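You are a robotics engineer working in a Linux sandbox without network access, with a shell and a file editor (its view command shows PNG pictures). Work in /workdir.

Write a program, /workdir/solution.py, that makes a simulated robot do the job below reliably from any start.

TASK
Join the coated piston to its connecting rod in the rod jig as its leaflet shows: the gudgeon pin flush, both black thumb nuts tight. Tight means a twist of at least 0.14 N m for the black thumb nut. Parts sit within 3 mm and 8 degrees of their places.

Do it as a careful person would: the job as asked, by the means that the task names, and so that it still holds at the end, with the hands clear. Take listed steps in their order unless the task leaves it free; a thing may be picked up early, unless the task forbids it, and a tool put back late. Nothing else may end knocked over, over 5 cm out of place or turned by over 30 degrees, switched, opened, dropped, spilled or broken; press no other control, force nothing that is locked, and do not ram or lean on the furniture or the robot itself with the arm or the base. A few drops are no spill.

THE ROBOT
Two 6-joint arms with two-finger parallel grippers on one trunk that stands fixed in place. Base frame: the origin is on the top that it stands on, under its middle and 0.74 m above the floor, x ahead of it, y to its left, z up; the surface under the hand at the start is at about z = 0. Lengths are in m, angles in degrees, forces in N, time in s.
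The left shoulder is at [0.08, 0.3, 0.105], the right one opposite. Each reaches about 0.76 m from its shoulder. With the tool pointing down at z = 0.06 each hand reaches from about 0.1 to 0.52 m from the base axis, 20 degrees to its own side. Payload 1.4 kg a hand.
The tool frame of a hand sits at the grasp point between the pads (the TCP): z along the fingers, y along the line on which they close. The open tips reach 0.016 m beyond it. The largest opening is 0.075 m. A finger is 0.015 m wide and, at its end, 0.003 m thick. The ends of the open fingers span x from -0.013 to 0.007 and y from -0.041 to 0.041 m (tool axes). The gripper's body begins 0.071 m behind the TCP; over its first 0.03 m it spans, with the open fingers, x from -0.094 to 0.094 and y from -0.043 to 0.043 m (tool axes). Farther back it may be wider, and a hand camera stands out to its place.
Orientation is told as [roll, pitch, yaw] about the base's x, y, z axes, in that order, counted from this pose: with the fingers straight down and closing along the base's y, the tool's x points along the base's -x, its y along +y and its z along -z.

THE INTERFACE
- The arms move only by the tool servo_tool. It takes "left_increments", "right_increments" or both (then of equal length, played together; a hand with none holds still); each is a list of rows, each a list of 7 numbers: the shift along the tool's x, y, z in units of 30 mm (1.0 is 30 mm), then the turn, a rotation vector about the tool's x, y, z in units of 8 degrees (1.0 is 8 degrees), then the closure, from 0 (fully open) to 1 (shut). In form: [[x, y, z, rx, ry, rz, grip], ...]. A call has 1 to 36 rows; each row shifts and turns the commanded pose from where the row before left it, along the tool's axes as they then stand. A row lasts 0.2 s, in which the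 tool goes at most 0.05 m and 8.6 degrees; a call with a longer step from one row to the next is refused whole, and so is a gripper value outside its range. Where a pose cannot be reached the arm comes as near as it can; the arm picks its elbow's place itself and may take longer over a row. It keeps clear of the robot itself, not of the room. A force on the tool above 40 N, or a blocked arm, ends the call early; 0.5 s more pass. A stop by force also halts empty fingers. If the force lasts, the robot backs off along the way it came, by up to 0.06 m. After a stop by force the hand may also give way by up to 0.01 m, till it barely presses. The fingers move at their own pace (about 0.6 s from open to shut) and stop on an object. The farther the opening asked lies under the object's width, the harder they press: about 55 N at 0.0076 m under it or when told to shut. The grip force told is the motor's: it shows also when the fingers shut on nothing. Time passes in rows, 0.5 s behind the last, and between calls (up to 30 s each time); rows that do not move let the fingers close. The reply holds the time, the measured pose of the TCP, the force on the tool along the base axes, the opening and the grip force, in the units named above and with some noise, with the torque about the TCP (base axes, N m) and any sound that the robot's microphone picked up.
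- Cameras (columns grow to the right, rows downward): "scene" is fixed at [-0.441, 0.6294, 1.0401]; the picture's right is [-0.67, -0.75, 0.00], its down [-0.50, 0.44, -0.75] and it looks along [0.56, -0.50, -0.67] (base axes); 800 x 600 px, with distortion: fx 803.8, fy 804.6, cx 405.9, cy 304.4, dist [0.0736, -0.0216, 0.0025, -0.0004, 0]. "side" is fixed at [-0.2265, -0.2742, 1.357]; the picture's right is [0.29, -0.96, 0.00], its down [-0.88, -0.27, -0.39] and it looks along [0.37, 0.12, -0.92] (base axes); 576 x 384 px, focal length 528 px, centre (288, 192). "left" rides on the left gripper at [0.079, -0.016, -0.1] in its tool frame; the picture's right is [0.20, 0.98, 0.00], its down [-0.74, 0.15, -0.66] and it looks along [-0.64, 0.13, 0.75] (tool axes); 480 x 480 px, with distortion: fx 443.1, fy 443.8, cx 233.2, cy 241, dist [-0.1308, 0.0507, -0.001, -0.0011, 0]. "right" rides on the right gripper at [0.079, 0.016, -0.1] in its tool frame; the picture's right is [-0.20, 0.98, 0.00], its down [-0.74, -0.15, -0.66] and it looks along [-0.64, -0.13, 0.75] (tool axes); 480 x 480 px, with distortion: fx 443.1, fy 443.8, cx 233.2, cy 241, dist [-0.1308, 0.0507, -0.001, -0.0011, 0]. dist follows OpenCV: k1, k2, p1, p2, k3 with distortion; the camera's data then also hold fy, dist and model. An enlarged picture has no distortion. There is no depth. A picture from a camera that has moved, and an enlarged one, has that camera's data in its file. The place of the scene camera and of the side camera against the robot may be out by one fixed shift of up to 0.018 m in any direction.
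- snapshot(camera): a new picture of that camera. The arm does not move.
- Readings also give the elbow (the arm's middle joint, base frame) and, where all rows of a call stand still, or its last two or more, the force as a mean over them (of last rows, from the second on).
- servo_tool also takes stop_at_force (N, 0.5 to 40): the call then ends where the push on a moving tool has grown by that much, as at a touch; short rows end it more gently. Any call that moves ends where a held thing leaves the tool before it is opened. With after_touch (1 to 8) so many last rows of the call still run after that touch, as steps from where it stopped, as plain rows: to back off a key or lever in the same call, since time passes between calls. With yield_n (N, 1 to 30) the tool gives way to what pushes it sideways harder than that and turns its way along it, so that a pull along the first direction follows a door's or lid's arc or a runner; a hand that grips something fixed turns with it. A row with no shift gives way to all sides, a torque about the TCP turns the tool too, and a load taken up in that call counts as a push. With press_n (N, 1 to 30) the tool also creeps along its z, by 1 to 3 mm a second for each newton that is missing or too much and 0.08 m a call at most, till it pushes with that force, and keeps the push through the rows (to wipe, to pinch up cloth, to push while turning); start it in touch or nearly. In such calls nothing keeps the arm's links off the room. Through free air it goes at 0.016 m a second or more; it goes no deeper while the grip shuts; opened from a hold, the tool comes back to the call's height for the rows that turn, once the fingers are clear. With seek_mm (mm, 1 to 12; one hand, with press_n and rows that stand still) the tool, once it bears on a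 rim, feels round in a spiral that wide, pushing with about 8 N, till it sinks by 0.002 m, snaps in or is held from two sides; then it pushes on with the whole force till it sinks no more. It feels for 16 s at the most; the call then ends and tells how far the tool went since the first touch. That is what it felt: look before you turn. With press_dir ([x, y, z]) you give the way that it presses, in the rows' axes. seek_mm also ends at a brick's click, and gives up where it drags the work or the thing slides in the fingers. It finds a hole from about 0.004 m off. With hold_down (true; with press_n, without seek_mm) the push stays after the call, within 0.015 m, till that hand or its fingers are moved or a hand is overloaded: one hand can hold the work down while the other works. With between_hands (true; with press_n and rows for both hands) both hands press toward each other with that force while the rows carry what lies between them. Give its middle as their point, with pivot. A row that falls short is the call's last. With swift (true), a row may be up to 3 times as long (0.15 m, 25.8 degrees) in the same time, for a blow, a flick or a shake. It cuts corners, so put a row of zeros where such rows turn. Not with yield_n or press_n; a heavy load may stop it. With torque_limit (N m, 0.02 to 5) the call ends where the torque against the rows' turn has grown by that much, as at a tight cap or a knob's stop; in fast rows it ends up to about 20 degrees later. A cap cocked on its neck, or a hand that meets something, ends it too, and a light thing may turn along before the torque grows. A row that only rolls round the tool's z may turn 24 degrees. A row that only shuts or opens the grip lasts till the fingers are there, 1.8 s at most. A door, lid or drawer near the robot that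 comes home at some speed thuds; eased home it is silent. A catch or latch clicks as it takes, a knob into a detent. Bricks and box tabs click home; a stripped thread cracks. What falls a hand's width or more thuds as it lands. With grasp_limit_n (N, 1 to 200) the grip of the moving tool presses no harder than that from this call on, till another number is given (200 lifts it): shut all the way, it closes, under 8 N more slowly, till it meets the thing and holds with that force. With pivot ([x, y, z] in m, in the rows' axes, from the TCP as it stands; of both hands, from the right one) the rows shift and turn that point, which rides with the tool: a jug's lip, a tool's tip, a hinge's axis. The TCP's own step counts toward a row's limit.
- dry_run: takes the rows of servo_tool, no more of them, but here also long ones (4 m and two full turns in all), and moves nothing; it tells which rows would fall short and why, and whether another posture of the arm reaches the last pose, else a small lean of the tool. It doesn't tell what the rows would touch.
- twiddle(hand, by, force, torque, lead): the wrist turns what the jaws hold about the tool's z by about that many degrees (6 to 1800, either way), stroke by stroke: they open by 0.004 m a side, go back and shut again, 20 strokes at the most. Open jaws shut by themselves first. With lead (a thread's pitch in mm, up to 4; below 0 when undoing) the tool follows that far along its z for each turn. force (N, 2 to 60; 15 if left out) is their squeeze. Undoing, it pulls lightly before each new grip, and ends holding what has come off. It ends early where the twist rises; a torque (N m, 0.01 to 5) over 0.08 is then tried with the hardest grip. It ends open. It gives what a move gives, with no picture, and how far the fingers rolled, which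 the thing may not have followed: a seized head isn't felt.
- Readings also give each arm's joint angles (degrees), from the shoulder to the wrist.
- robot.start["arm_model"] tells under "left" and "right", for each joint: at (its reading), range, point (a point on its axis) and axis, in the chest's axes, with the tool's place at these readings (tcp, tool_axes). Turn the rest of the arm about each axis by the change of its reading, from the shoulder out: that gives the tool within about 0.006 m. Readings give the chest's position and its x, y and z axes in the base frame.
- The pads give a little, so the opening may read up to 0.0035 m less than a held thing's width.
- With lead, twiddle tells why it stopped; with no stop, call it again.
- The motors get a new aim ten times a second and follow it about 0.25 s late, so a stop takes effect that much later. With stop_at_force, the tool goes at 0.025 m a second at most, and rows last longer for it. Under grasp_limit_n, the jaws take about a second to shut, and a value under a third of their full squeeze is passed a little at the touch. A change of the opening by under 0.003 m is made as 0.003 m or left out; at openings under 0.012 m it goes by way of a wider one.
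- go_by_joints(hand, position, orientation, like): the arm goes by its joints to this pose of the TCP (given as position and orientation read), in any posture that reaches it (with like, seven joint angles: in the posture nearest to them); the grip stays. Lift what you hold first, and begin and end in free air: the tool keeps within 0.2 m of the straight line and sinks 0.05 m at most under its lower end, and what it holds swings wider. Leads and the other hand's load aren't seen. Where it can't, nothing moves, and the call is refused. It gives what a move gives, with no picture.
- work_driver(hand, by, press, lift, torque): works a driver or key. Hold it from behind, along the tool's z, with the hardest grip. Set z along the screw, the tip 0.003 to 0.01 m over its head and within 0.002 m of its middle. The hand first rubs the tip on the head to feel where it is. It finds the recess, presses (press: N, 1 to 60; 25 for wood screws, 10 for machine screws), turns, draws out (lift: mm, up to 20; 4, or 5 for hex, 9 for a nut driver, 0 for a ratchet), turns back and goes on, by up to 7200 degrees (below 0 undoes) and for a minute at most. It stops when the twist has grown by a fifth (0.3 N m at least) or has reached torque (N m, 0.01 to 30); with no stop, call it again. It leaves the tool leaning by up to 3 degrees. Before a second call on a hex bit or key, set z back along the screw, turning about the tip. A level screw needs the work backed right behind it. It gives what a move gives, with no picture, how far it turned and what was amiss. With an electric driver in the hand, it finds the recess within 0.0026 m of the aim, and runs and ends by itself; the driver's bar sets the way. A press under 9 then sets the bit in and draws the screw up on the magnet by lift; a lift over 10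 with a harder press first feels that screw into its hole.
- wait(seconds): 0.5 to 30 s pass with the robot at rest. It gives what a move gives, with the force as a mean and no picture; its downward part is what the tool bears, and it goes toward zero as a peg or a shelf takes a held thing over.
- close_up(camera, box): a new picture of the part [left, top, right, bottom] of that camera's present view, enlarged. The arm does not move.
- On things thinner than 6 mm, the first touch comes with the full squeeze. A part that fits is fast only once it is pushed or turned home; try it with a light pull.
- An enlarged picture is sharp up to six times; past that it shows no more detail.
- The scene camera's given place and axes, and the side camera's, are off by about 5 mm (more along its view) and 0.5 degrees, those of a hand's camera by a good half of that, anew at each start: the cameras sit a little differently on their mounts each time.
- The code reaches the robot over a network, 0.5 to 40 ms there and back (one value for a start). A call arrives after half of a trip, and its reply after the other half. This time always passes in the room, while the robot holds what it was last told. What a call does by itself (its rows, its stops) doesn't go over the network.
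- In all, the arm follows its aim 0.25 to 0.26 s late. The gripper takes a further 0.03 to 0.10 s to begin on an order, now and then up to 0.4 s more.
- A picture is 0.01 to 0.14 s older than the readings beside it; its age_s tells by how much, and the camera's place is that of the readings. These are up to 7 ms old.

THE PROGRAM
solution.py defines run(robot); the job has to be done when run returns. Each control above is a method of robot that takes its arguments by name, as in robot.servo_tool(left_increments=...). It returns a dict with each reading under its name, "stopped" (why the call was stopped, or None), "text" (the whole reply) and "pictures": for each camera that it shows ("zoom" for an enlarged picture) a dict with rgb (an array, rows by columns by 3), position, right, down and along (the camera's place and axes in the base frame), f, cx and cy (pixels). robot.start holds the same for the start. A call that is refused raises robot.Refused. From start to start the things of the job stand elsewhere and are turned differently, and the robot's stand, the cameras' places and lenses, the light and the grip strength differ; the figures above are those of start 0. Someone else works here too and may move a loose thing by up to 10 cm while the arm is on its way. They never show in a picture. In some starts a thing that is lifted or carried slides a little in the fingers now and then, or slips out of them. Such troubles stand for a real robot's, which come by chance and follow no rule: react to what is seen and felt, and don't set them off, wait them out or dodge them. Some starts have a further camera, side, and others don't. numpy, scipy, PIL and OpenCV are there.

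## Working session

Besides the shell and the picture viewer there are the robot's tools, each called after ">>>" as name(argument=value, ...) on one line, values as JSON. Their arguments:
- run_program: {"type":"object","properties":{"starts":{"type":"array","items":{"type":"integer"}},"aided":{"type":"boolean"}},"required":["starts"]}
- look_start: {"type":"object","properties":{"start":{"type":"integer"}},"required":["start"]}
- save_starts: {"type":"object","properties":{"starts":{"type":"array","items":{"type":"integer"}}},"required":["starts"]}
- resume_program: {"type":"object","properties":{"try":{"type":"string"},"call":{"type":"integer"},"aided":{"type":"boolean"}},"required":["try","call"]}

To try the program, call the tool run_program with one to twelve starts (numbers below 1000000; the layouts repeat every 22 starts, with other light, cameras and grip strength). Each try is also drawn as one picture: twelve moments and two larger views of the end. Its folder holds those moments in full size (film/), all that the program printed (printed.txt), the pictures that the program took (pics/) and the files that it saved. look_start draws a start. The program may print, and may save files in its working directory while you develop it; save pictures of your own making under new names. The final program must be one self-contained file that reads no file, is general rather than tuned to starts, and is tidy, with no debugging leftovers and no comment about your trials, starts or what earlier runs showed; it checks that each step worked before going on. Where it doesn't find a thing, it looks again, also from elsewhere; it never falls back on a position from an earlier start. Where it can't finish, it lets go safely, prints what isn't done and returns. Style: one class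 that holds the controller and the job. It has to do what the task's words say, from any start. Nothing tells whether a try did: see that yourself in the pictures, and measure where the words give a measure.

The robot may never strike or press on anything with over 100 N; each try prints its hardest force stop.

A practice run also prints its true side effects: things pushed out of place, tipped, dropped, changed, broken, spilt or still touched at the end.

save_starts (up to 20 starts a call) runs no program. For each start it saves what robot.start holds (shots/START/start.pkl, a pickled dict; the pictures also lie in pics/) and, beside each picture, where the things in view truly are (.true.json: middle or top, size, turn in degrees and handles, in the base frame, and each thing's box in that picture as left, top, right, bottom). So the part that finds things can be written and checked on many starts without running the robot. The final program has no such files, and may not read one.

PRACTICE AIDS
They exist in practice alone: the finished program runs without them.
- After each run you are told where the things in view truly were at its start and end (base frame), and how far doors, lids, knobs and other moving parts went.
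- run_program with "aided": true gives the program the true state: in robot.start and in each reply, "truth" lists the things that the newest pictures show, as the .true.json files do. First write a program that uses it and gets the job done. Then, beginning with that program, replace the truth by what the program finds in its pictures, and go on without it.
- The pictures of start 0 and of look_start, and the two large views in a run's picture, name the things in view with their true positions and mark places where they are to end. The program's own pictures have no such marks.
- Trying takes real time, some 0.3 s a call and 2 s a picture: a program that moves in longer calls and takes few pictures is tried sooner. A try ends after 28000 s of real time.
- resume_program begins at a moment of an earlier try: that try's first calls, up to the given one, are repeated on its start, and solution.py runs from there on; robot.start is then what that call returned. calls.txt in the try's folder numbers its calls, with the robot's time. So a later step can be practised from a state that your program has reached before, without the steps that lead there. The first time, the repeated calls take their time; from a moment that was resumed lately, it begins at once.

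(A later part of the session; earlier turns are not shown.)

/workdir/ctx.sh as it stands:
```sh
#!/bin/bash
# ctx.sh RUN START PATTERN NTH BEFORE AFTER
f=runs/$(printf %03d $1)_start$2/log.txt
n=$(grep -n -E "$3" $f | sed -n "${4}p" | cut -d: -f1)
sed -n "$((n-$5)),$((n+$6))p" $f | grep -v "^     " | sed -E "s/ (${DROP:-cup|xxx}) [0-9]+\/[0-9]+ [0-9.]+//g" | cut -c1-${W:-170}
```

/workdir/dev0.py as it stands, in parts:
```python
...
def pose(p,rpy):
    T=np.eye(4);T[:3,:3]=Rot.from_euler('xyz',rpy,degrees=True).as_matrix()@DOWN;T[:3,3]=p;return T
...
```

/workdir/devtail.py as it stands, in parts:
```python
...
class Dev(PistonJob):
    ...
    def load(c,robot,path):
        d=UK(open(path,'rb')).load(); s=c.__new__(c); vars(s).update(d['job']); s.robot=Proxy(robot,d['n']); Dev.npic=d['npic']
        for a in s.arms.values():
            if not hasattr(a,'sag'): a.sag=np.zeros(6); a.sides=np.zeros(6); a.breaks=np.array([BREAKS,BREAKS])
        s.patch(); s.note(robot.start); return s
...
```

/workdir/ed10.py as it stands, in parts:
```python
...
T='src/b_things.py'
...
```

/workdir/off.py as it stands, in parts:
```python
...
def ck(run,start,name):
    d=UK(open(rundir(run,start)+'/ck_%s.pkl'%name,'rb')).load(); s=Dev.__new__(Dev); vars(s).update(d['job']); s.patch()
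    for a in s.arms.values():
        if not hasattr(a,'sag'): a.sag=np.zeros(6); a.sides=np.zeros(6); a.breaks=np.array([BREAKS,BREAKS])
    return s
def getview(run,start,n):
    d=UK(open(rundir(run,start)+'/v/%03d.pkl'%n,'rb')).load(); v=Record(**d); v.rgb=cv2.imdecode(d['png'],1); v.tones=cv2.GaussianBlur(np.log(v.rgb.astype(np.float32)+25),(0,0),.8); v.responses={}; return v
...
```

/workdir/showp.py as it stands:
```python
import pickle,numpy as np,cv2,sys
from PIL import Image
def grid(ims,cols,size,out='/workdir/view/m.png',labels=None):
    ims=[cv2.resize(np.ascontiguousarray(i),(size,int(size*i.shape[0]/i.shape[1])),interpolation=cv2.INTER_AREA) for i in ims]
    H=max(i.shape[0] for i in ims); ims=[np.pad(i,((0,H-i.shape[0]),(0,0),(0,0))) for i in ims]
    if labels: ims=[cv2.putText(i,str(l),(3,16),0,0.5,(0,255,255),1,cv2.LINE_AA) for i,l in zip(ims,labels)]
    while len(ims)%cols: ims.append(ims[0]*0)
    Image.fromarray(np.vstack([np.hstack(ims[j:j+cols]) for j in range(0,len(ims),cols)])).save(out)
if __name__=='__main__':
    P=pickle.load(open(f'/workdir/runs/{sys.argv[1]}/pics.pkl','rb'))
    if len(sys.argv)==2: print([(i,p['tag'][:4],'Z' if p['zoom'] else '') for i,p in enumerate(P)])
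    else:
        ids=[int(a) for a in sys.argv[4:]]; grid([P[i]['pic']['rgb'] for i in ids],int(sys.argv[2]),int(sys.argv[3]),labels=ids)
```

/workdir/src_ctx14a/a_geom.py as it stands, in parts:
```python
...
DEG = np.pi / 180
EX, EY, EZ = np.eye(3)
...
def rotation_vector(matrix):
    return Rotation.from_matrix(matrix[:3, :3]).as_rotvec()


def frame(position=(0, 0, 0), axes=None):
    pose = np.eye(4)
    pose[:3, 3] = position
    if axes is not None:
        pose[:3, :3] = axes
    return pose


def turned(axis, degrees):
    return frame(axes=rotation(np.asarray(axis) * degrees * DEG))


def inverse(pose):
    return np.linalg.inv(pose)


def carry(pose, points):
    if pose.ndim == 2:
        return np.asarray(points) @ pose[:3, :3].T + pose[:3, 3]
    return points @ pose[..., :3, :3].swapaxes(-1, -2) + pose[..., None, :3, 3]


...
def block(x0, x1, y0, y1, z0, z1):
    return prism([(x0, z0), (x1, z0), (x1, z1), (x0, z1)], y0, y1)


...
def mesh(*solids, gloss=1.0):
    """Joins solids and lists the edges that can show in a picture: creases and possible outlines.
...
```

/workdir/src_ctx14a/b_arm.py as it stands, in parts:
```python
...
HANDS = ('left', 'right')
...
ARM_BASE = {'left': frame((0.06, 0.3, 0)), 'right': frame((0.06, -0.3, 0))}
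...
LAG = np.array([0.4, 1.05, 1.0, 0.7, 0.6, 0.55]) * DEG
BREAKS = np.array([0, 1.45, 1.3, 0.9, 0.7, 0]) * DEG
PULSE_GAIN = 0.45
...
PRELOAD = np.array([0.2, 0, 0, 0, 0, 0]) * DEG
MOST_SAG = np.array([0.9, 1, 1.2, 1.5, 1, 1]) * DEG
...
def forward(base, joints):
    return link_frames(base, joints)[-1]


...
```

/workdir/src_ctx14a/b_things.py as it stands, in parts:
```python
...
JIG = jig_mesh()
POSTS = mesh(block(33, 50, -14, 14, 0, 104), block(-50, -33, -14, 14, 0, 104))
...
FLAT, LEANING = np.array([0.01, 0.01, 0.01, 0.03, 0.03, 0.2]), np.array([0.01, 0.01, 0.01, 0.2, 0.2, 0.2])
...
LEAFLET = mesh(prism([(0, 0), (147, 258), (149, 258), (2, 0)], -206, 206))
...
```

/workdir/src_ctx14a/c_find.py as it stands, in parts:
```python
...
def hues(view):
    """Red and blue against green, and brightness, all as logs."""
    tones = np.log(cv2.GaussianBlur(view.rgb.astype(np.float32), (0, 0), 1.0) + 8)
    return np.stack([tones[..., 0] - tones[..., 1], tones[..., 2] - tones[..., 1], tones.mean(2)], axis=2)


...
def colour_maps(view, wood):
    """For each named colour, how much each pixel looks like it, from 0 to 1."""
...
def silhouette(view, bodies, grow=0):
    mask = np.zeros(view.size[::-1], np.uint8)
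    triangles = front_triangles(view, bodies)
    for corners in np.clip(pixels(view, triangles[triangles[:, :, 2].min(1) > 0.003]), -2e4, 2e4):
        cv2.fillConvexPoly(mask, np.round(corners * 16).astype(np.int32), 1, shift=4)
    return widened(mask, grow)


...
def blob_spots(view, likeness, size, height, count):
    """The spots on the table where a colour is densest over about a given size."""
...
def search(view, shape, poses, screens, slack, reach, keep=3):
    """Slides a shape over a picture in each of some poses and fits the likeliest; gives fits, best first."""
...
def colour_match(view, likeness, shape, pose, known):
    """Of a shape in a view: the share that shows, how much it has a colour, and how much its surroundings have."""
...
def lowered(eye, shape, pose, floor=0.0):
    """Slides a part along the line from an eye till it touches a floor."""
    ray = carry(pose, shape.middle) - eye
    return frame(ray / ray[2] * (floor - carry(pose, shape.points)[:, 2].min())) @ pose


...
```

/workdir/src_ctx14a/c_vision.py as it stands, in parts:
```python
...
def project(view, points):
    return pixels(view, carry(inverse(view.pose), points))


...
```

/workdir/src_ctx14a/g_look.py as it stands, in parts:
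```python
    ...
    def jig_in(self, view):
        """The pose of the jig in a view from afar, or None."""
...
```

View /workdir/view/m.png

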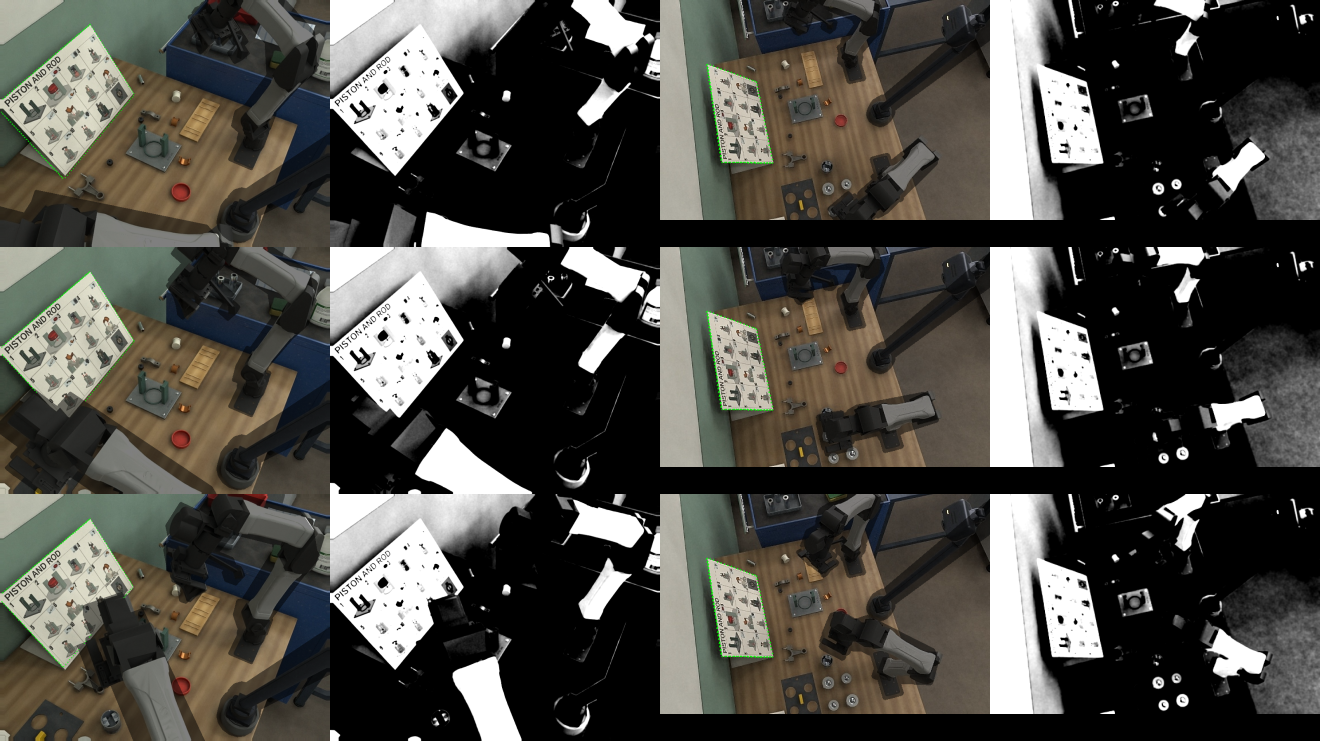

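```bash
cd /workdir && cat > t107.py <<'E'
from off import *
for d in sorted(glob.glob('runs/03[234]_start*'))[int(sys.argv[1])::2]:
    run,start=int(d[5:8]),int(d.split('start')[1])
    j=ck(run,start,'survey'); out=''
    for n in (1,2):
        view=getview(run,start,n)
        if view.camera in HANDS: continue
        jig=j.jig_in(view); ok=jig is not None
        if jig is None: jig=j.jig.pose
        poses = [jig @ frame((0.2, y, 0)) @ turned(EZ, yaw) for y in (-0.1, 0, 0.1) for yaw in range(-8, 9, 2)]
        white = colour_maps(view, j.wood[view.camera])['white']
        covered = silhouette(view, view.screens, 4)
        fits = search(view, LEAFLET, poses, [], FLAT * [1, 1, 0.1, 0.2, 0.2, 1], 0.06, 6)
        matches = [colour_match(view, white, LEAFLET, each.pose, covered) for each in fits]
        scores = [each.score * np.sqrt(shown) * (inside - around) for each, (shown, inside, around) in zip(fits, matches)]
        f=fits[np.argmax(scores)]; L=inverse(jig)@lowered(view.pose[:3,3],LEAFLET,f.pose)
        out+=' | %s jig %d z %3.0f sc %.2f/%.2f -> %4.0f %4.0f %4.1f'%(view.camera[:2],ok,f.pose[2,3]*1e3,f.score,max(scores),L[0,3]*1e3,L[1,3]*1e3,rotation_vector(L)[2]/DEG)
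    print(run,start,start%22,out,flush=True)
E
(python t107.py 0 > o1.txt & python t107.py 1 > o2.txt; wait); cat o1.txt o2.txt | sort -k3 -n; grep -n "def attempt" -A48 src/i_hands.py; grep -n "def front_triangles" -A16 src/c_vision.py; grep -n "def correct" -A14 src/g_look.py; grep -n "^def pixels(" -A4 src/c_vision.py
```

```text
33 22 0  | sc jig 1 z  10 sc 0.76/0.57 ->  193 -112 -0.5
34 44 0  | sc jig 1 z  10 sc 0.73/0.55 ->  194 -113 -0.9
32 23 1  | sc jig 1 z  12 sc 0.84/0.47 ->  186   58  2.0
34 45 1  | sc jig 1 z   7 sc 0.76/0.37 ->  185   58  2.3
32 24 2  | sc jig 1 z  15 sc 0.87/0.61 ->  193   45  1.1
33 46 2  | sc jig 1 z  21 sc 0.87/0.56 ->  194   46  0.8
32 25 3  | sc jig 1 z   1 sc 0.82/0.51 ->  201    9 -0.1
34 47 3  | sc jig 1 z  32 sc 0.59/0.35 ->  202   15  0.4 | si jig 0 z  22 sc 0.86/0.70 ->  208   14  1.3
33 26 4  | sc jig 1 z  23 sc 0.67/0.33 ->  192   25  0.7
34 48 4  | sc jig 1 z  17 sc 0.81/0.40 ->  199   19  0.7
32 27 5  | sc jig 1 z   6 sc 0.80/0.44 ->  161  -82 -2.2 | si jig 1 z   6 sc 0.77/0.57 ->  157  -83 -1.9
34 49 5  | sc jig 0 z   4 sc 0.83/0.56 ->  142  -77 -0.6 | si jig 1 z   0 sc 0.79/0.65 ->  157  -84 -1.9
32 28 6  | sc jig 1 z  12 sc 0.82/0.39 ->  183  -48  5.5
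33 29 7  | sc jig 1 z   3 sc 0.73/0.16 ->  205    7 -0.8 | si jig 0 z  10 sc 0.77/0.48 ->  188    4  0.1
34 51 7  | sc jig 0 z  19 sc 0.79/0.38 ->  187   28  0.9 | si jig 1 z   3 sc 0.77/0.52 ->  197   10  0.2
32 30 8  | sc jig 1 z   4 sc 0.82/0.53 ->  197   -2 -1.5
34 52 8  | sc jig 1 z   1 sc 0.86/0.58 ->  193   -2 -0.6
33 31 9  | sc jig 1 z   4 sc 0.84/0.49 ->  174   88  2.2
34 53 9  | sc jig 0 z  14 sc 0.71/0.42 ->  180   94  2.8 | si jig 1 z  -9 sc 0.73/0.35 ->  175   97  2.9
32 32 10  | sc jig 1 z   5 sc 0.78/0.41 ->  190   51  2.6
34 54 10  | sc jig 1 z  17 sc 0.81/0.45 ->  191   47  2.3
33 33 11  | sc jig 1 z  11 sc 0.74/0.42 ->  184   31  0.3
34 55 11  | sc jig 1 z  14 sc 0.85/0.44 ->  193   30 -1.2
32 34 12  | sc jig 1 z  11 sc 0.86/0.44 ->  204  -32 -1.1
33 56 12  | sc jig 1 z  18 sc 0.86/0.62 ->  206  -30 -0.5
34 78 12  | sc jig 1 z  13 sc 0.88/0.58 ->  205  -30 -0.3
32 35 13  | sc jig 1 z   6 sc 0.83/0.40 ->  205   -1 -1.7
32 36 14  | sc jig 1 z  19 sc 0.78/0.48 ->  194   22  0.9
33 58 14  | sc jig 1 z  -1 sc 0.82/0.42 ->  198   22 -2.1
34 80 14  | sc jig 1 z  18 sc 0.87/0.50 ->  205   19 -0.7
33 37 15  | sc jig 1 z   6 sc 0.85/0.54 ->  196   -3 -0.8
33 59 15  | sc jig 1 z   2 sc 0.87/0.45 ->  195   -4 -0.7
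32 38 16  | sc jig 1 z   2 sc 0.80/0.40 ->  197    4 -0.8
33 39 17  | sc jig 1 z  12 sc 0.84/0.48 ->  203  -39  0.4
33 40 18  | sc jig 1 z   1 sc 0.86/0.57 ->  198   19  0.5
32 41 19  | sc jig 1 z -24 sc 0.78/0.26 ->  199   -6  0.1
660:    def attempt(self, ways):
661-        begun = [(part, step) for part, step in product(self.loose(ways[0].kind), ways) if self.entered(part, step)]
662-        if begun:
663-            part, step = begun[0]
664-            self.errand = Record(part=part, stops=[], tools=[])
665-        else:
666-            plan = self.fetch(ways)
667-            part, step = plan.part, plan.stops[1].step
668-            self.carry_to(plan.hand, self.seat(step, step.run))
669-            self.set_in(plan.hand, step)
670-        if part.kind == 'pin':
671-            self.push_home(part, ways)
672-        if part.kind == 'nut':
673-            self.screw_down(part, step)
674-        self.confirm(part, step)
675-
676-    def empty_hands(self):
677-        """Puts back what a hand still holds, with the other one out of its way, and parks both."""
678-        for hand in sorted(HANDS, key=lambda hand: self.arms[hand].load is not None):
679-            arm = self.arms[hand]
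680-            if arm.load and self.holds(hand):
681-                step = self.errand.stops[1].step
682-                if step and self.in_jig(arm.load):
683-                    out = self.seat(step, step.run) - self.seat(step, self.gap(arm.load, step, step.gates[-1]))
684-                    self.shift(hand, frame(out[:3, 3]) @ self.tool(hand), 3 * MM, False)
685-                self.park(OTHER[hand])
686-                self.lay_down(hand)
687-            elif arm.load:
688-                self.release(hand)
689-            elif self.clearance(hand, self.joints(hand)[None], self.obstacles(hand), arm.opening)[0] < 5 * MM:
690-                self.shift(hand, backed(self.tool(hand), BACK_OFF), 3 * MM, False)
691-            self.park(hand)
692-        for hand in HANDS:
693-            self.park(hand)
694-
695-    def shows_at(self, part, pose, step):
696-        """Tells whether a part can be seen at about some pose in the jig; if not, it counts as missing."""
697-        part.pose = pose
698-        self.unsettle(part, 2, 3, anew=True)
699-        if not self.inspect(part, step.gates[-1]):
700-            part.pose = None
701-        for hand in HANDS:
702-            self.park(hand)
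703-        return part.pose is not None
704-
705-    def regroup(self, ways):
706-        """After a mishap: empties the hands and finds the part that was being handled anew.
707-
708-        It is looked for where it was last, then on the table, and then in its place, into which it may have fallen."""
39:def front_triangles(view, bodies):
40-    """The triangles of (mesh, pose) bodies that face the camera, in its axes."""
41-    found = [np.zeros((0, 3, 3))]
42-    for shape, pose in bodies:
43-        local = inverse(view.pose) @ pose
44-        corners = carry(local, shape.points)[shape.faces]
45-        facing = np.sum(shape.normals @ local[:3, :3].T * corners[:, 0], axis=1) < 0
46-        found.append(corners[facing & (corners[:, :, 2].max(1) > 0.01)])
47-    return np.concatenate(found)
48-
49-
50-def hidden(view, camera_points, triangles, margin=0.5 * MM):
51-    """Tells for each point whether a triangle lies on its line of sight, more than a margin before it."""
52-    if not len(camera_points):
53-        return np.zeros(0, bool)
54-    spots, corners = pixels(view, camera_points), pixels(view, triangles)
55-    triangles = triangles[(corners.max(1) >= spots.min(0)).all(1) & (corners.min(1) <= spots.max(0)).all(1)]
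96:    def correct(self, change):
97-        for part in self.parts:
98-            if part.pose is not None:
99-                part.pose = part.pose @ twist_pose(change[part.slot])
100-        for thing, hand in product([self.jig, *self.parts], HANDS):
101-            thing.biases[hand].value += change[thing.biases[hand].slot]
102-        for hand, arm in self.arms.items():
103-            arm.errors = arm.errors + change[arm.slot]
104-            arm.base = frame(arm.errors[SHIFT]) @ ARM_BASE[hand]
105-            arm.mount = twist_pose(arm.errors[MOUNT]) @ arm.given_mount
106-            if arm.load:
107-                arm.hold = arm.hold @ twist_pose(change[arm.load.slot])
108-        self.note(self.readings)
109-
110-    def sight(self, view, thing):
26:def pixels(view, camera_points):
27-    return camera_points[..., :2] / np.maximum(camera_points[..., 2:], 1e-3) * view.focal + view.centre
28-
29-
30-def project(view, points):
```

```bash
cd /workdir && cat > t108.py <<'E'
from off import *
ims=[]
for run,start,n in [(34,49,1),(34,51,1),(34,53,1),(34,47,2),(33,29,2),(34,47,5)]:
    j=ck(run,start,'survey'); view=getview(run,start,n)
    bench = silhouette(view, [(mesh(block(150, 480, -400, 150, 0, 100)), np.eye(4))]) & ~silhouette(view, view.screens)
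    green = colour_maps(view, j.wood[view.camera])['green']
    spots=blob_spots(view, green * bench, 0.05, 0.055, 4)
    print(run,start,n,'jig',j.jig.pose[:3,3]*1e3,'spots',np.round(np.array(spots)*1e3).tolist(), j.wood[view.camera])
    poses = [frame(spot * [1, 1, 0]) @ turned(EZ, yaw) for spot in spots for yaw in range(-30, 31, 10)]
    fits = search(view, JIG, poses, [], FLAT, 0.05)
    for f in fits: print('    ',f.pose[:3,3]*1e3,rotation_vector(f.pose)/DEG,'%.2f'%f.score,f.count)
    f=search(view,JIG,[j.jig.pose],[],FLAT,.05)[0]; print('   true',f.pose[:3,3]*1e3,rotation_vector(f.pose)/DEG,'%.2f'%f.score,f.count)
    u,w=project(view,j.jig.pose[:3,3]).astype(int); c=np.s_[max(w-80,0):w+50,u-65:u+65]
    ims+=[view.rgb[c],np.dstack([green*bench*255]*3).astype(np.uint8)[c]]
    P=carry(j.jig.pose,POSTS.points.mean(0)); m=silhouette(view,[(POSTS,f.pose)]); h=(hues(view)-j.wood[view.camera])[m]; print('   hue of posts',np.percentile(h,[25,50,75],axis=0).T.round(2).tolist())
grid(ims,6,215)
E
python t108.py 2>&1 | cut -c1-200
```

```text
34 49 1 jig [ 344.82 -211.42    0.  ] spots [[280.0, -236.0, 55.0]] [ 0.16 -0.27  4.63]
     [ 328.07 -216.8    12.16] [ 0.29  0.15 -0.51] 0.49 98
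     [ 328.86 -216.91   10.74] [ 0.1   0.01 -1.11] 0.48 97
     [ 327.96 -218.27   13.82] [ 0.2  -0.19 -1.27] 0.48 91
   true [ 334.33 -208.8    -5.72] [ 0.01 -0.47 -1.02] 0.49 94
   hue of posts [[-0.32, -0.22, -0.2], [0.24, 0.28, 0.28], [-0.4, -0.28, -0.22]]
34 51 1 jig [288.69 -71.26   0.  ] spots [[451.0, -395.0, 55.0], [490.0, -367.0, 55.0], [393.0, -348.0, 55.0]] [ 0.2  -0.34  4.59]
     [ 377.26 -395.77   28.01] [ 0.34 -0.25 30.64] 0.21 278
     [ 389.4  -323.11  -27.85] [-0.14 -0.15 -7.04] 0.17 272
     [ 383.07 -330.68  -20.74] [ -1.81   0.41 -15.47] 0.17 265
   true [289.68 -54.33 -12.55] [ 0.64 -0.35 -3.35] 0.26 27
   hue of posts [[-0.26, -0.2, -0.19], [0.19, 0.26, 0.33], [-0.25, 0.04, 0.97]]
34 53 1 jig [ 346.77 -100.05    0.  ] spots [] [ 0.19 -0.23  4.88]
   true [352.2  -95.22  -7.04] [ 0.53 -0.25 -0.07] 0.68 305
   hue of posts [[-0.34, -0.29, -0.22], [0.1, 0.14, 0.19], [-0.69, -0.46, -0.1]]
34 47 2 jig [ 337.09 -112.33    0.  ] spots [] [ 0.19 -0.28  4.47]
   true [ 342.82 -109.4    -0.24] [ 0.38  0.23 -0.37] 0.63 190
   hue of posts [[-0.33, -0.29, -0.25], [0.19, 0.21, 0.24], [-0.45, -0.24, -0.13]]
33 29 2 jig [299.87 -70.77  -0.  ] spots [] [ 0.16 -0.29  4.71]
   true [290.42 -67.98   1.77] [-0.54  0.06 -0.05] 0.66 242
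   hue of posts [[-0.35, -0.3, -0.25], [0.17, 0.2, 0.23], [-0.34, -0.16, -0.04]]
34 47 5 jig [ 337.09 -112.33    0.  ] spots [[299.0, -120.0, 55.0]] [ 0.17 -0.32  4.55]
     [ 335.97 -110.31    3.45] [-0.59 -0.26 -0.21] 0.52 118
     [ 336.49 -111.16    2.78] [ 0.01 -0.24 -0.4 ] 0.52 114
     [ 338.51 -114.59   -1.22] [ 0.13 -0.5  -1.19] 0.49 120
   true [ 337.54 -113.52   -1.21] [-0.66 -0.18 -0.34] 0.51 117
   hue of posts [[-0.36, -0.21, -0.19], [0.2, 0.25, 0.27], [-0.3, -0.22, -0.11]]
```

View /workdir/view/m.png

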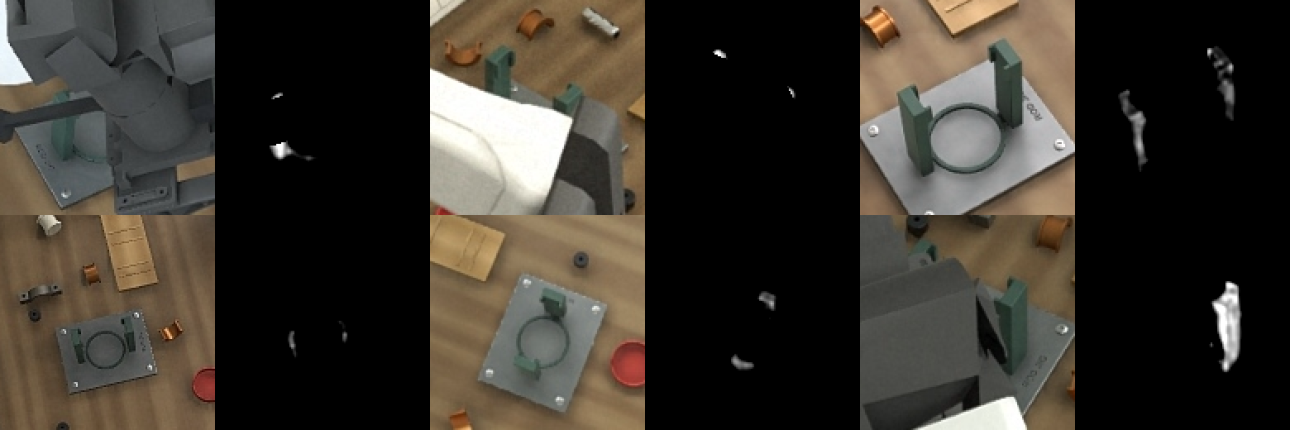

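```bash
cd /workdir && grep -n "STOPPED\|TROUBLE" runs/034_start45/log.txt | cut -c1-200 | head; W=180 DROP="cup|pis|jig" ./ctx.sh 34 45 "STOPPED" 1 22 16; grep -n "def fetch" -A32 src/i_hands.py
```

```text
130:  STOPPED left stopped in row 2 (left hand): the force on the tool passed its limit at 40 N (the readings are from after the stop); the commanded pose is now the measured one []
363:TROUBLE the shell is not where it was
636:  STOPPED right None ['right hand out of reach, approached as far as the arm can']
  #81 l [ 0.51  0.67  5.74 | 0.46 -0.04  0.76] 
  #82 r [ 0.54  0.66  5.71 | 0.45 -0.02  0.73] 
  settle False 8 4.1 -> [ 0.57  1.14 -3.91 |-0.00 -0.02 -1.11] F [-0.3, 2.1, -2.0]
  SHOVE [ 0.    0.57  0.37  0.05 -0.47 -0.01] left [ 0.79 -0.80  2.03 |-0.13 -0.05 -0.43] F [0.3, 0.2, -1.9]
  #83 l  
  #84 r [-0.53  0.74  0.05 |-0.18  0.03  0.48] 
  grip left 57.5 -> 58.0 0.1
  #85 l  
  #86 r  
  #87 l  
  #88 r  
STEP piston True t 366.1 
CHECKPOINT piston call 247 t 366.1 cpu 63
 open_up rod right 14.4 room 2.0 1s
 open_up rod left 11.9 room 2.0 1s
PICK rod RELAY left 17.7 at [329.44 105.55   7.75] tilts [0, 0] tcp [ 0.  12.2 30. ] z [ 0. -1.  0.] x [ 0. -0. -1.] way None cpu 70
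  grip left 32.8 -> 33.1 1.3
  #89 l   rod 58/514 2.9
  settle True 2 4.3 -> [ 0.04  0.01  0.50 |-0.22 -0.33  0.16] F [-1.8, 1.2, -1.4]
  #90 l   rod 60/437 0.7
  STOPPED left stopped in row 2 (left hand): the force on the tool passed its limit at 40 N (the readings are from after the stop); the commanded pose is now the measured one []
  settle False 1 4.7 -> [ 1.11 -0.77  3.85 |-0.85 -0.99  0.26] F [0.4, -1.4, 1.2]
  #91 l   rod 62/445 0.8
  settle True 7 4.0 -> [-0.10  0.19  0.48 |-0.30 -0.43  0.00] F [-0.7, -0.3, 0.3]
  settle True 0 0.6 -> [-0.12  0.20  0.50 |-0.30 -0.43  0.00] F [-0.7, -0.3, 0.3]
  grip left 0.0 -> 21.4 55.2
  #92 l   rod 60/359 0.3
  #93 l   rod 64/356 0.2
  settle True 3 4.6 -> [-0.30  0.15  0.30 | 0.54  0.36 -0.19] F [-1.4, 1.6, -2.7]
  grip left 28.8 -> 28.4 0.1
  #94 l   rod 61/491 1.3
PICK rod rod left 17.0 at [321.91 214.44   7.45] tilts [0, 90] tcp [ 0.  10.7 88.5] z [ 0. -1.  0.] x [ 0. -0. -1.] way [0. 0. 1.] cpu 71
  grip left 71.0 -> 70.7 0.1
  #95 l   rod 55/405 0.9
  settle True 0 1.6 -> [ 1.21  0.62  0.85 | 0.11  0.08  0.33] F [-2.2, 0.6, -0.7]
  #96 l   rod 56/501 0.8
  settle True 4 2.8 -> [ 0.46  0.03  0.56 |-0.19 -0.43 -0.01] F [-0.6, 0.1, 0.8]
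633:    def fetch(self, ways):
634-        """Takes a part for a step in a hold that it can be set in with: one that lies in the jig, or the right way up."""
635-        kind, goals = ways[0].kind, [self.jig_stop(step, step.drop) for step in ways]
636-        if any(part.kind == kind for part in self.missing()):
637-            raise Trouble('a %s was not found' % kind)
638-        merits = [3 * self.in_jig(part) + nearest_up(kind, [ways[0].place], part.pose)[2] for part in self.loose(kind)]
639-        parts = [part for part, merit in zip(self.loose(kind), merits) if merit > max(merits) - 0.5]
640-        if self.open_up(parts[0], setting_grasps(kind), goals):
641-            for plan in islice(iter(lambda: self.plan_pick(parts, goals), None), LEGS):
642-                self.pick(plan)
643-                if plan.stops[1].step:
644-                    return plan
645-                self.put_down(plan.hand, plan.stops[1].pose)
646-        raise Trouble('no way was found to take the %s' % ways[0].name)
647-
648-    def in_jig(self, part, pose=None):
649-        x, y, z = carry(inverse(self.jig.pose) @ (part.pose if pose is None else pose), part.shape.middle)
650-        return abs(x) < 0.045 and abs(y) < 0.03 + 0.05 * (z > 0.035)
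651-
652-    def entered(self, part, step):
653-        """Tells whether a part is in its place, or, if it is the pin or a nut, on its way there."""
654-        gap = self.gap(part, step, step.gates[-1])
655-        if part.kind == 'nut':
656-            aside = np.linalg.norm(part.pose[:3, 3] - self.seat(step, max(gap, 0))[:3, 3])
657-            return gap < STUD_GATE.contact and aside < 4 * MM
658-        return self.sits(part, step, np.clip(gap, 0, 40 * MM) * (part.kind == 'pin'))
659-
660-    def attempt(self, ways):
661-        begun = [(part, step) for part, step in product(self.loose(ways[0].kind), ways) if self.entered(part, step)]
662-        if begun:
663-            part, step = begun[0]
664-            self.errand = Record(part=part, stops=[], tools=[])
665-        else:
```

```bash
cd /workdir && cat t100.py | head -30; sed -n 60,140p src/f_move.py; python off.py 34 3 400 45:89,90,91
```

```text
from off import *
run,st,kind,a,b=sys.argv[1:6]; P=pickle.load(open('runs/%03d_start%s/pulses.pkl'%(int(run),st),'rb'))
I=[i for i,p in enumerate(P) if p[8]==kind or kind=='*']
for i in I[int(a):int(b)]:
    h,bef,c,aims,n,rd,br,_,_,F,M=P[i]
    print(i,h[0],n,'read',(rd/DEG).round(1),'mv',((rd-bef)/DEG).round(2),'aim0-bef',((aims[0]-bef)/DEG).round(1),'end-read',((aims[-1]-rd)/DEG).round(1))
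            tool = forward(ARM_BASE[hand], aim)
            orientation = Rotation.from_matrix(tool[:3, :3] @ DOWN).as_euler('xyz', degrees=True)
            with suppress(self.robot.Refused):
                self.note(self.robot.go_by_joints(hand=hand, position=tool[:3, 3].tolist(), orientation=orientation.tolist(),
                                                  like=list(self.readings[hand + '_joint angles'])))
            arm.command = aim

    def rows(self, hand, start, aims):
        tools = forward(ARM_BASE[hand], np.array([start, *aims]))
        steps = inverse(tools[:-1]) @ tools[1:]
        return [[*(step[:3, 3] / 0.03).tolist(), *(rotation_vector(step) / DEG / 8).tolist(), self.arms[hand].grip]
                for step in steps]

    def play(self, hand, aims, **options):
        """Sends the arm through joint aims, given as readings; tells whether it ran them all."""
        arm = self.arms[hand]
        self.anchor(hand)
        path = [arm.command]
        for aim in np.clip(aims, JOINT_LOW, JOINT_HIGH):
            step = np.abs(self.rows(hand, path[-1], [aim])[0][:6])
            count = int(max(np.linalg.norm(step[:3]) / 1.5, np.linalg.norm(step[3:]))) + 1
            path += list(np.linspace(path[-1], aim, count + 1)[1:])
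        for first in range(1, len(path), 36):
            aims = path[first:first + 36]
            reply = self.note(self.robot.servo_tool(**{hand + '_increments': self.rows(hand, arm.command, aims)}, **options))
            arm.command = aims[-1]
            if reply['stopped'] or any('out of reach' in key for key in reply):
                arm.command = None
                return False
        return True

    def sag(self, hand, joints):
        """How much an arm's aims have to lie beyond where it is to rest: what its load needs and what has been learnt."""
        arm = self.arms[hand]
        if not arm.load:
            return arm.sag
        middle = carry(forward(arm.base, joints) @ arm.hold, arm.load.shape.middle)
        return arm.sag + KINDS[arm.load.kind].weight * joint_effects(arm.base, joints, middle)[2] / STIFFNESS

    def glide(self, hand, path, free=True, push=0, **options):
        """Follows a row of joint angles, leading each joint by its friction and a push; in free air it learns their sag."""
        arm, aims = self.arms[hand], []
        last = self.joints(hand)
        for joints in path:
            moving = np.abs(joints - last) > 0.08 * DEG
            arm.sides, last = np.where(moving, np.sign(joints - last), arm.sides), np.where(moving, joints, last)
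            trailing = np.abs(path[-1] - last) > 0.08 * DEG
            rest = joints - self.offsets(hand) + self.sag(hand, joints)
            aims.append(rest + push + arm.sides * np.where(moving | trailing, LAG, PRELOAD))
        goal = path[-1] - self.offsets(hand)
        if not self.play(hand, [*aims, aims[-1], aims[-1], rest + arm.sides * PRELOAD], **options):
            return False
        learning = 0.4 * moving * (free | (BREAKS == 0) & (len(path) == 1) & ~np.any(push))
        arm.sag = np.clip(arm.sag + learning * np.clip(goal - arm.read, -DEG, DEG), -MOST_SAG, MOST_SAG)
        return True

    def glide_afresh(self, hand, path):
        """Glides from a newly set command, so that the small errors of many rows don't add up."""
        self.arms[hand].command = None
        return self.glide(hand, path)

    def pulse(self, hand, wanted):
        """Breaks some joints loose for one small step, and learns from it how large a pulse that takes."""
        arm = self.arms[hand]
        self.anchor(hand)
        before, sign, which = arm.read, np.sign(wanted), ((wanted < 0).astype(int), np.arange(6))
        rest = np.where(BREAKS, before + self.sag(hand, self.joints(hand)), arm.command)
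        done = self.play(hand, [rest + sign * arm.breaks[which] + wanted / PULSE_GAIN, rest + wanted / 2])
        moved = sign * (arm.read - before)
        least = np.where(moved < 0.04 * DEG, 0.1, -0.15) * BREAKS
        change = np.clip(0.5 * (np.abs(wanted) - moved) / PULSE_GAIN, least, 0.3 * BREAKS)
        arm.breaks[which] = np.clip(arm.breaks[which] + change * np.abs(sign), 0, 2.5 * BREAKS)
        return done

    def error(self, hand, goal, point, tolerance):
        """How far a point of the tool is from where a pose has it, in tolerances along and about the jig's axes."""
        return self.scales(tolerance) @ gap_at(point, self.tool(hand), goal)

    def scales(self, tolerance):
        return block_diag(*[self.jig.pose[:3, :3].T] * 2) / tolerance[:, None]
```

View /workdir/view/m.png

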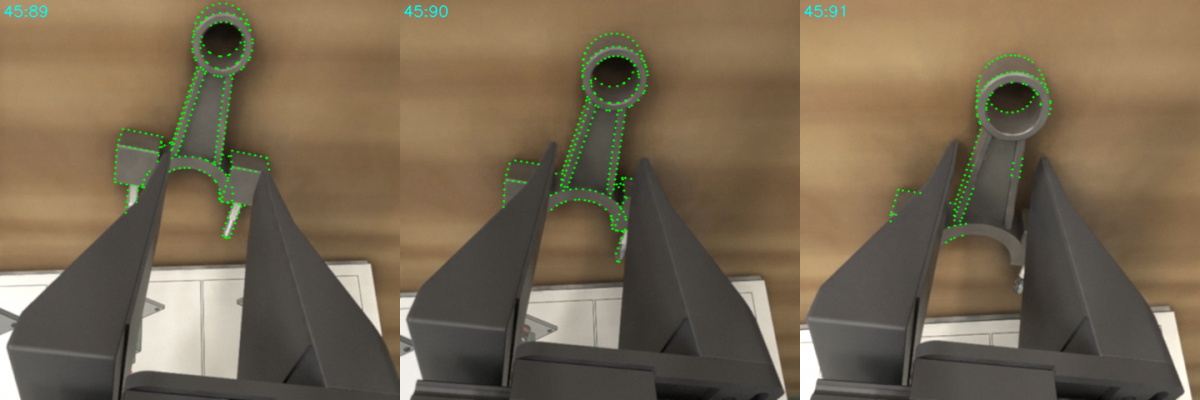

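```bash
cd /workdir && cat > t109.py <<'E'
from off import *
P=pickle.load(open('runs/034_start45/pulses.pkl','rb'))
last=max(i for i,p in enumerate(P) if p[8]=='piston'); first=min(i for i,p in enumerate(P) if p[8]=='rod')
for i in range(first-17,first-5):
    h,bef,c,aims,n,rd,br,_,_,F,M=P[i]
    z=lambda q:forward(ARM_BASE[h],q)[2,3]*1e3
    print(i,h[0],n,'z %.1f->%.1f'%(z(bef),z(rd)),'aim z',np.round([z(a) for a in aims],1),'mv',((rd-bef)/DEG).round(2),'aim0-bef',((aims[0]-bef)/DEG).round(1),'end-read',((aims[-1]-rd)/DEG).round(1),F)
print(LAG/DEG,PRELOAD/DEG,BREAKS/DEG,MOST_SAG/DEG)
E
python t109.py | cut -c1-250; grep -n "TIP_ROOM\|def table_stop" -A3 src/i_hands.py | head -30; grep -n "def rate" -A28 src/i_hands.py
```

```text
127 l 3 z 65.0->65.3 aim z [77.1 77.1 77.1] mv [-0.02 -0.05  0.01 -0.01 -0.01 -0.  ] aim0-bef [ 0.3 -1.1 -0.7  0.   0.3  0.4] end-read [ 0.3 -1.1 -0.7  0.   0.3  0.4] [0.6, -4.2, -1.3]
128 l 19 z 65.3->103.6 aim z [106.9 106.9 106.9 109.9] mv [-3.58 -0.5  -8.06 10.33 -0.   -3.81] aim0-bef [-3.8  0.2 -9.8 11.4  0.2 -4.4] end-read [-0.1 -0.4 -0.7  0.3  0.2 -0. ] [0.5, 1.5, -1.5]
129 r 21 z 125.9->272.0 aim z [278.2 278.2 278.2 270.1] mv [   6.44  -36.17  -26.55    0.72  -61.38 -108.15] aim0-bef [   6.6  -36.9  -27.4    1.5  -62.  -108.8] end-read [-0.1  0.3  0.1  0.  -0.1 -0.1] [-1.6, -0.8, -1.9]
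130 l 3 z 104.4->103.5 aim z [109.9 109.9 109.9] mv [ 0.02  0.04 -0.01  1.95  0.1   0.21] aim0-bef [ 0.  -0.3 -0.7  0.4  0.1 -0. ] end-read [ 0.  -0.4 -0.7 -1.6  0.  -0.2] [-0.9, 2.3, -1.7]
131 l 14 z 103.5->70.5 aim z [76.9 76.9 76.9 74.7] mv [ 36.97  -5.76  15.2  -10.43 -29.61  67.41] aim0-bef [ 37.1  -6.9  15.4 -10.9 -30.5  68.2] end-read [-0.1 -0.1 -0.8  0.2 -0.2  0.3] [-2.4, 1.4, -1.4]
132 l 11 z 70.5->43.9 aim z [33.9 33.9 33.9 44.5] mv [-1.21  0.8   4.9  -6.21  0.3   0.  ] aim0-bef [-1.7  1.7  5.9 -7.1  0.9 -0.1] end-read [-0.3 -0.1  0.  -0.1  0.  -0.1] [0.4, 1.1, -0.1]
133 l 2 z 43.9->36.1 aim z [21.8 44.9] mv [-0.01  1.3   0.03  0.21  0.3   0.02] aim0-bef [-0.3  4.  -0.3  1.3  1.5 -0.1] end-read [-0.3 -1.3 -0.3 -0.1 -0.3 -0.1] [1.7, -0.7, -1.4]
134 l 2 z 36.1->39.2 aim z [54.4 40.9] mv [-0.01 -0.56  0.06 -0.1  -0.2   0.  ] aim0-bef [-0.3 -2.8 -0.3  0.  -1.6 -0.1] end-read [-0.3 -0.1 -0.3  0.1  0.1 -0.1] [-1.8, 1.2, -1.4]
135 l 7 z 39.2->26.7 aim z [17.7 17.7 17.7 27.9] mv [ 0.52  0.13  2.72 -3.38 -0.42 -0.02] aim0-bef [ 0.8  1.2  3.4 -4.1 -0.9 -0.2] end-read [ 0.1 -0.  -0.3 -0.1  0.1 -0.1] [-0.7, 0.3, -0.8]
136 l 2 z 26.7->17.7 aim z [ 2.3 26.6] mv [-0.09  1.69 -0.3   0.07  0.32  0.03] aim0-bef [ 0.1  4.1 -0.3 -1.8  1.5 -0.1] end-read [ 0.2 -1.5  0.  -0.2 -0.2 -0.2] [0.4, -1.4, 1.2]
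137 l 2 z 17.9->20.0 aim z [36.  22.1] mv [-0.1  -0.39  0.03 -0.38 -0.28  0.01] aim0-bef [-0.1 -2.8 -0.3 -1.3 -1.6  0. ] end-read [ 0.  -0.1 -0.3  0.3  0.2  0. ] [0.4, -0.8, -0.9]
138 l 4 z 20.0->19.9 aim z [22.1 22.1 22.1 22.2] mv [ 0.14  0.    0.    0.    0.32 -0.22] aim0-bef [ 0.1 -0.2 -0.3  0.   1.  -0.8] end-read [-0.  -0.2 -0.3 -0.   0.1  0. ] [-1.9, 0.7, -0.7]
[0.4  1.05 1.   0.7  0.6  0.55] [0.2 0.  0.  0.  0.  0. ] [0.   1.45 1.3  0.9  0.7  0.  ] [0.9 1.  1.2 1.5 1.  1. ]
73:    def table_stop(self, pose):
74-        return Record(pose=pose, move=EZ * LIFT, back=BACK_OFF, gap=PICK_GAP, room=ROOMS[0], step=None)
75-
76-    def jig_stop(self, step, gap):
14:    def rate(self, hand, tools, stop, opening, obstacles, least):
15-        """How well a hand gets to each of some poses at a stop and away, either backing off or by the stop's move."""
16-        ways = [tools] + [way for share in (1, 0.5, 0.2)
17-                          for way in (frame(share * stop.move) @ tools, backed(tools, share * stop.back))]
18-        ratings, room = self.ease(hand, np.array(ways)).min(0), np.full(len(tools), np.inf)
19-        for way in ways:
20-            left = np.isfinite(ratings) & (room > least)
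21-            if left.any():
22-                joints = backward(self.arms[hand].base, way[left])
23-                room[left] = np.minimum(room[left], self.clearance(hand, joints, obstacles, opening, close=True))
24-        return np.where(room > least, ratings + np.minimum(0.65 * room / MM, 4), -np.inf)
25-
26-    def best_hold(self, hand, part, holds, stops, obstacles, beaten):
27-        """Of some holds on a part, the best with which a hand gets to each stop and away again, or None.
28-
29-        A stop is a pose of the part, the move that it leaves by, how far the empty hand backs off, the fingers' gap to
30-        the part and the room that they need. Each hold is first rated as if nothing were in the way, and checked only
31-        when that puts it ahead."""
32-        alike = KINDS[part.kind].alike
33-        tools = np.array([stop.pose @ alike @ holds.tools[:, None] for stop in stops])
34-        ratings, checked = self.ease(hand, tools) + 4, np.zeros(tools.shape[:3], bool)
35-        while True:
36-            totals = holds.merits + ratings.max(2).sum(0)
37-            best = np.argmax(totals)
38-            if totals[best] <= beaten:
39-                return None
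40-            turns = ratings[:, best].argmax(1)
41-            pending = [k for k, turn in enumerate(turns) if not checked[k, best, turn]]
42-            if not pending:
```

```bash
cd /workdir && cat > t110.py <<'E'
from off import *
R=[]
for d in sorted(glob.glob('runs/03[34]_start*')):
    if not os.path.exists(d+'/pulses.pkl'): continue
    for h,bef,c,aims,n,rd,br,_,load,F,M in pickle.load(open(d+'/pulses.pkl','rb')):
        if n!=2: continue
        dd=aims[0]-aims[1]; s=np.sign(dd)
        for k in (1,2,3,4):
            if abs(dd[k])<1e-6: continue
            b=br[int(s[k]<0),k]; w=(abs(dd[k])-b)/(1/PULSE_GAIN-.5)
            if w>0: R.append((k,s[k],w/DEG,s[k]*(rd-bef)[k]/DEG,b/DEG))
R=np.array(R); print(PULSE_GAIN,len(R))
for k in (1,2,3,4):
  for s in (1,-1):
    out='j%d %+d'%(k+1,s)
    for lo,hi in((0,.15),(.15,.3),(.3,.5),(.5,.7),(.7,1.01)):
        m=(R[:,0]==k)&(R[:,1]==s)&(R[:,2]>lo)&(R[:,2]<=hi); e=R[m,3]-R[m,2]
        if m.sum()>3: out+=' | %.2f n%4d %+.2f sd %.2f p98 %+.2f'%(hi,m.sum(),e.mean(),e.std(),np.percentile(e,98))
    print(out)
E
python t110.py
```

```text
0.45 19566
j2 +1 | 0.15 n 657 -0.01 sd 0.17 p98 +0.40 | 0.30 n 950 -0.04 sd 0.21 p98 +0.52 | 0.50 n 878 +0.01 sd 0.32 p98 +0.83 | 0.70 n 585 +0.09 sd 0.37 p98 +0.84 | 1.01 n 371 +0.20 sd 0.38 p98 +0.94
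j2 -1 | 0.15 n 741 +0.00 sd 0.16 p98 +0.54 | 0.30 n 979 +0.01 sd 0.27 p98 +0.82 | 0.50 n 599 +0.12 sd 0.35 p98 +0.91 | 0.70 n 220 +0.27 sd 0.40 p98 +1.04 | 1.01 n  89 +0.39 sd 0.35 p98 +0.98
j3 +1 | 0.15 n 358 +0.00 sd 0.17 p98 +0.48 | 0.30 n 506 -0.02 sd 0.25 p98 +0.61 | 0.50 n 285 -0.03 sd 0.33 p98 +0.73 | 0.70 n 144 +0.02 sd 0.33 p98 +0.71 | 1.01 n 211 +0.20 sd 0.35 p98 +0.75
j3 -1 | 0.15 n  41 +0.07 sd 0.23 p98 +0.69 | 0.30 n 150 +0.13 sd 0.35 p98 +0.98 | 0.50 n  78 +0.17 sd 0.40 p98 +0.89 | 0.70 n  36 +0.13 sd 0.42 p98 +0.71 | 1.01 n  14 -0.27 sd 0.72 p98 +0.60
j4 +1 | 0.15 n 774 +0.03 sd 0.15 p98 +0.46 | 0.30 n 875 +0.02 sd 0.23 p98 +0.56 | 0.50 n 489 -0.10 sd 0.30 p98 +0.59 | 0.70 n 157 -0.30 sd 0.33 p98 +0.58 | 1.01 n  44 -0.22 sd 0.41 p98 +0.58
j4 -1 | 0.15 n 723 +0.03 sd 0.15 p98 +0.44 | 0.30 n1014 +0.00 sd 0.20 p98 +0.48 | 0.50 n 596 +0.01 sd 0.25 p98 +0.55 | 0.70 n 239 -0.01 sd 0.29 p98 +0.57 | 1.01 n 237 +0.06 sd 0.33 p98 +0.72
j5 +1 | 0.15 n1686 +0.01 sd 0.09 p98 +0.22 | 0.30 n1109 -0.02 sd 0.13 p98 +0.25 | 0.50 n 428 -0.04 sd 0.19 p98 +0.29 | 0.70 n 101 -0.10 sd 0.28 p98 +0.40 | 1.01 n  29 -0.10 sd 0.32 p98 +0.25
j5 -1 | 0.15 n1557 +0.01 sd 0.10 p98 +0.24 | 0.30 n1039 -0.02 sd 0.14 p98 +0.28 | 0.50 n 373 -0.09 sd 0.21 p98 +0.29 | 0.70 n 147 -0.29 sd 0.31 p98 +0.25 | 1.01 n  57 -0.36 sd 0.41 p98 +0.21
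```

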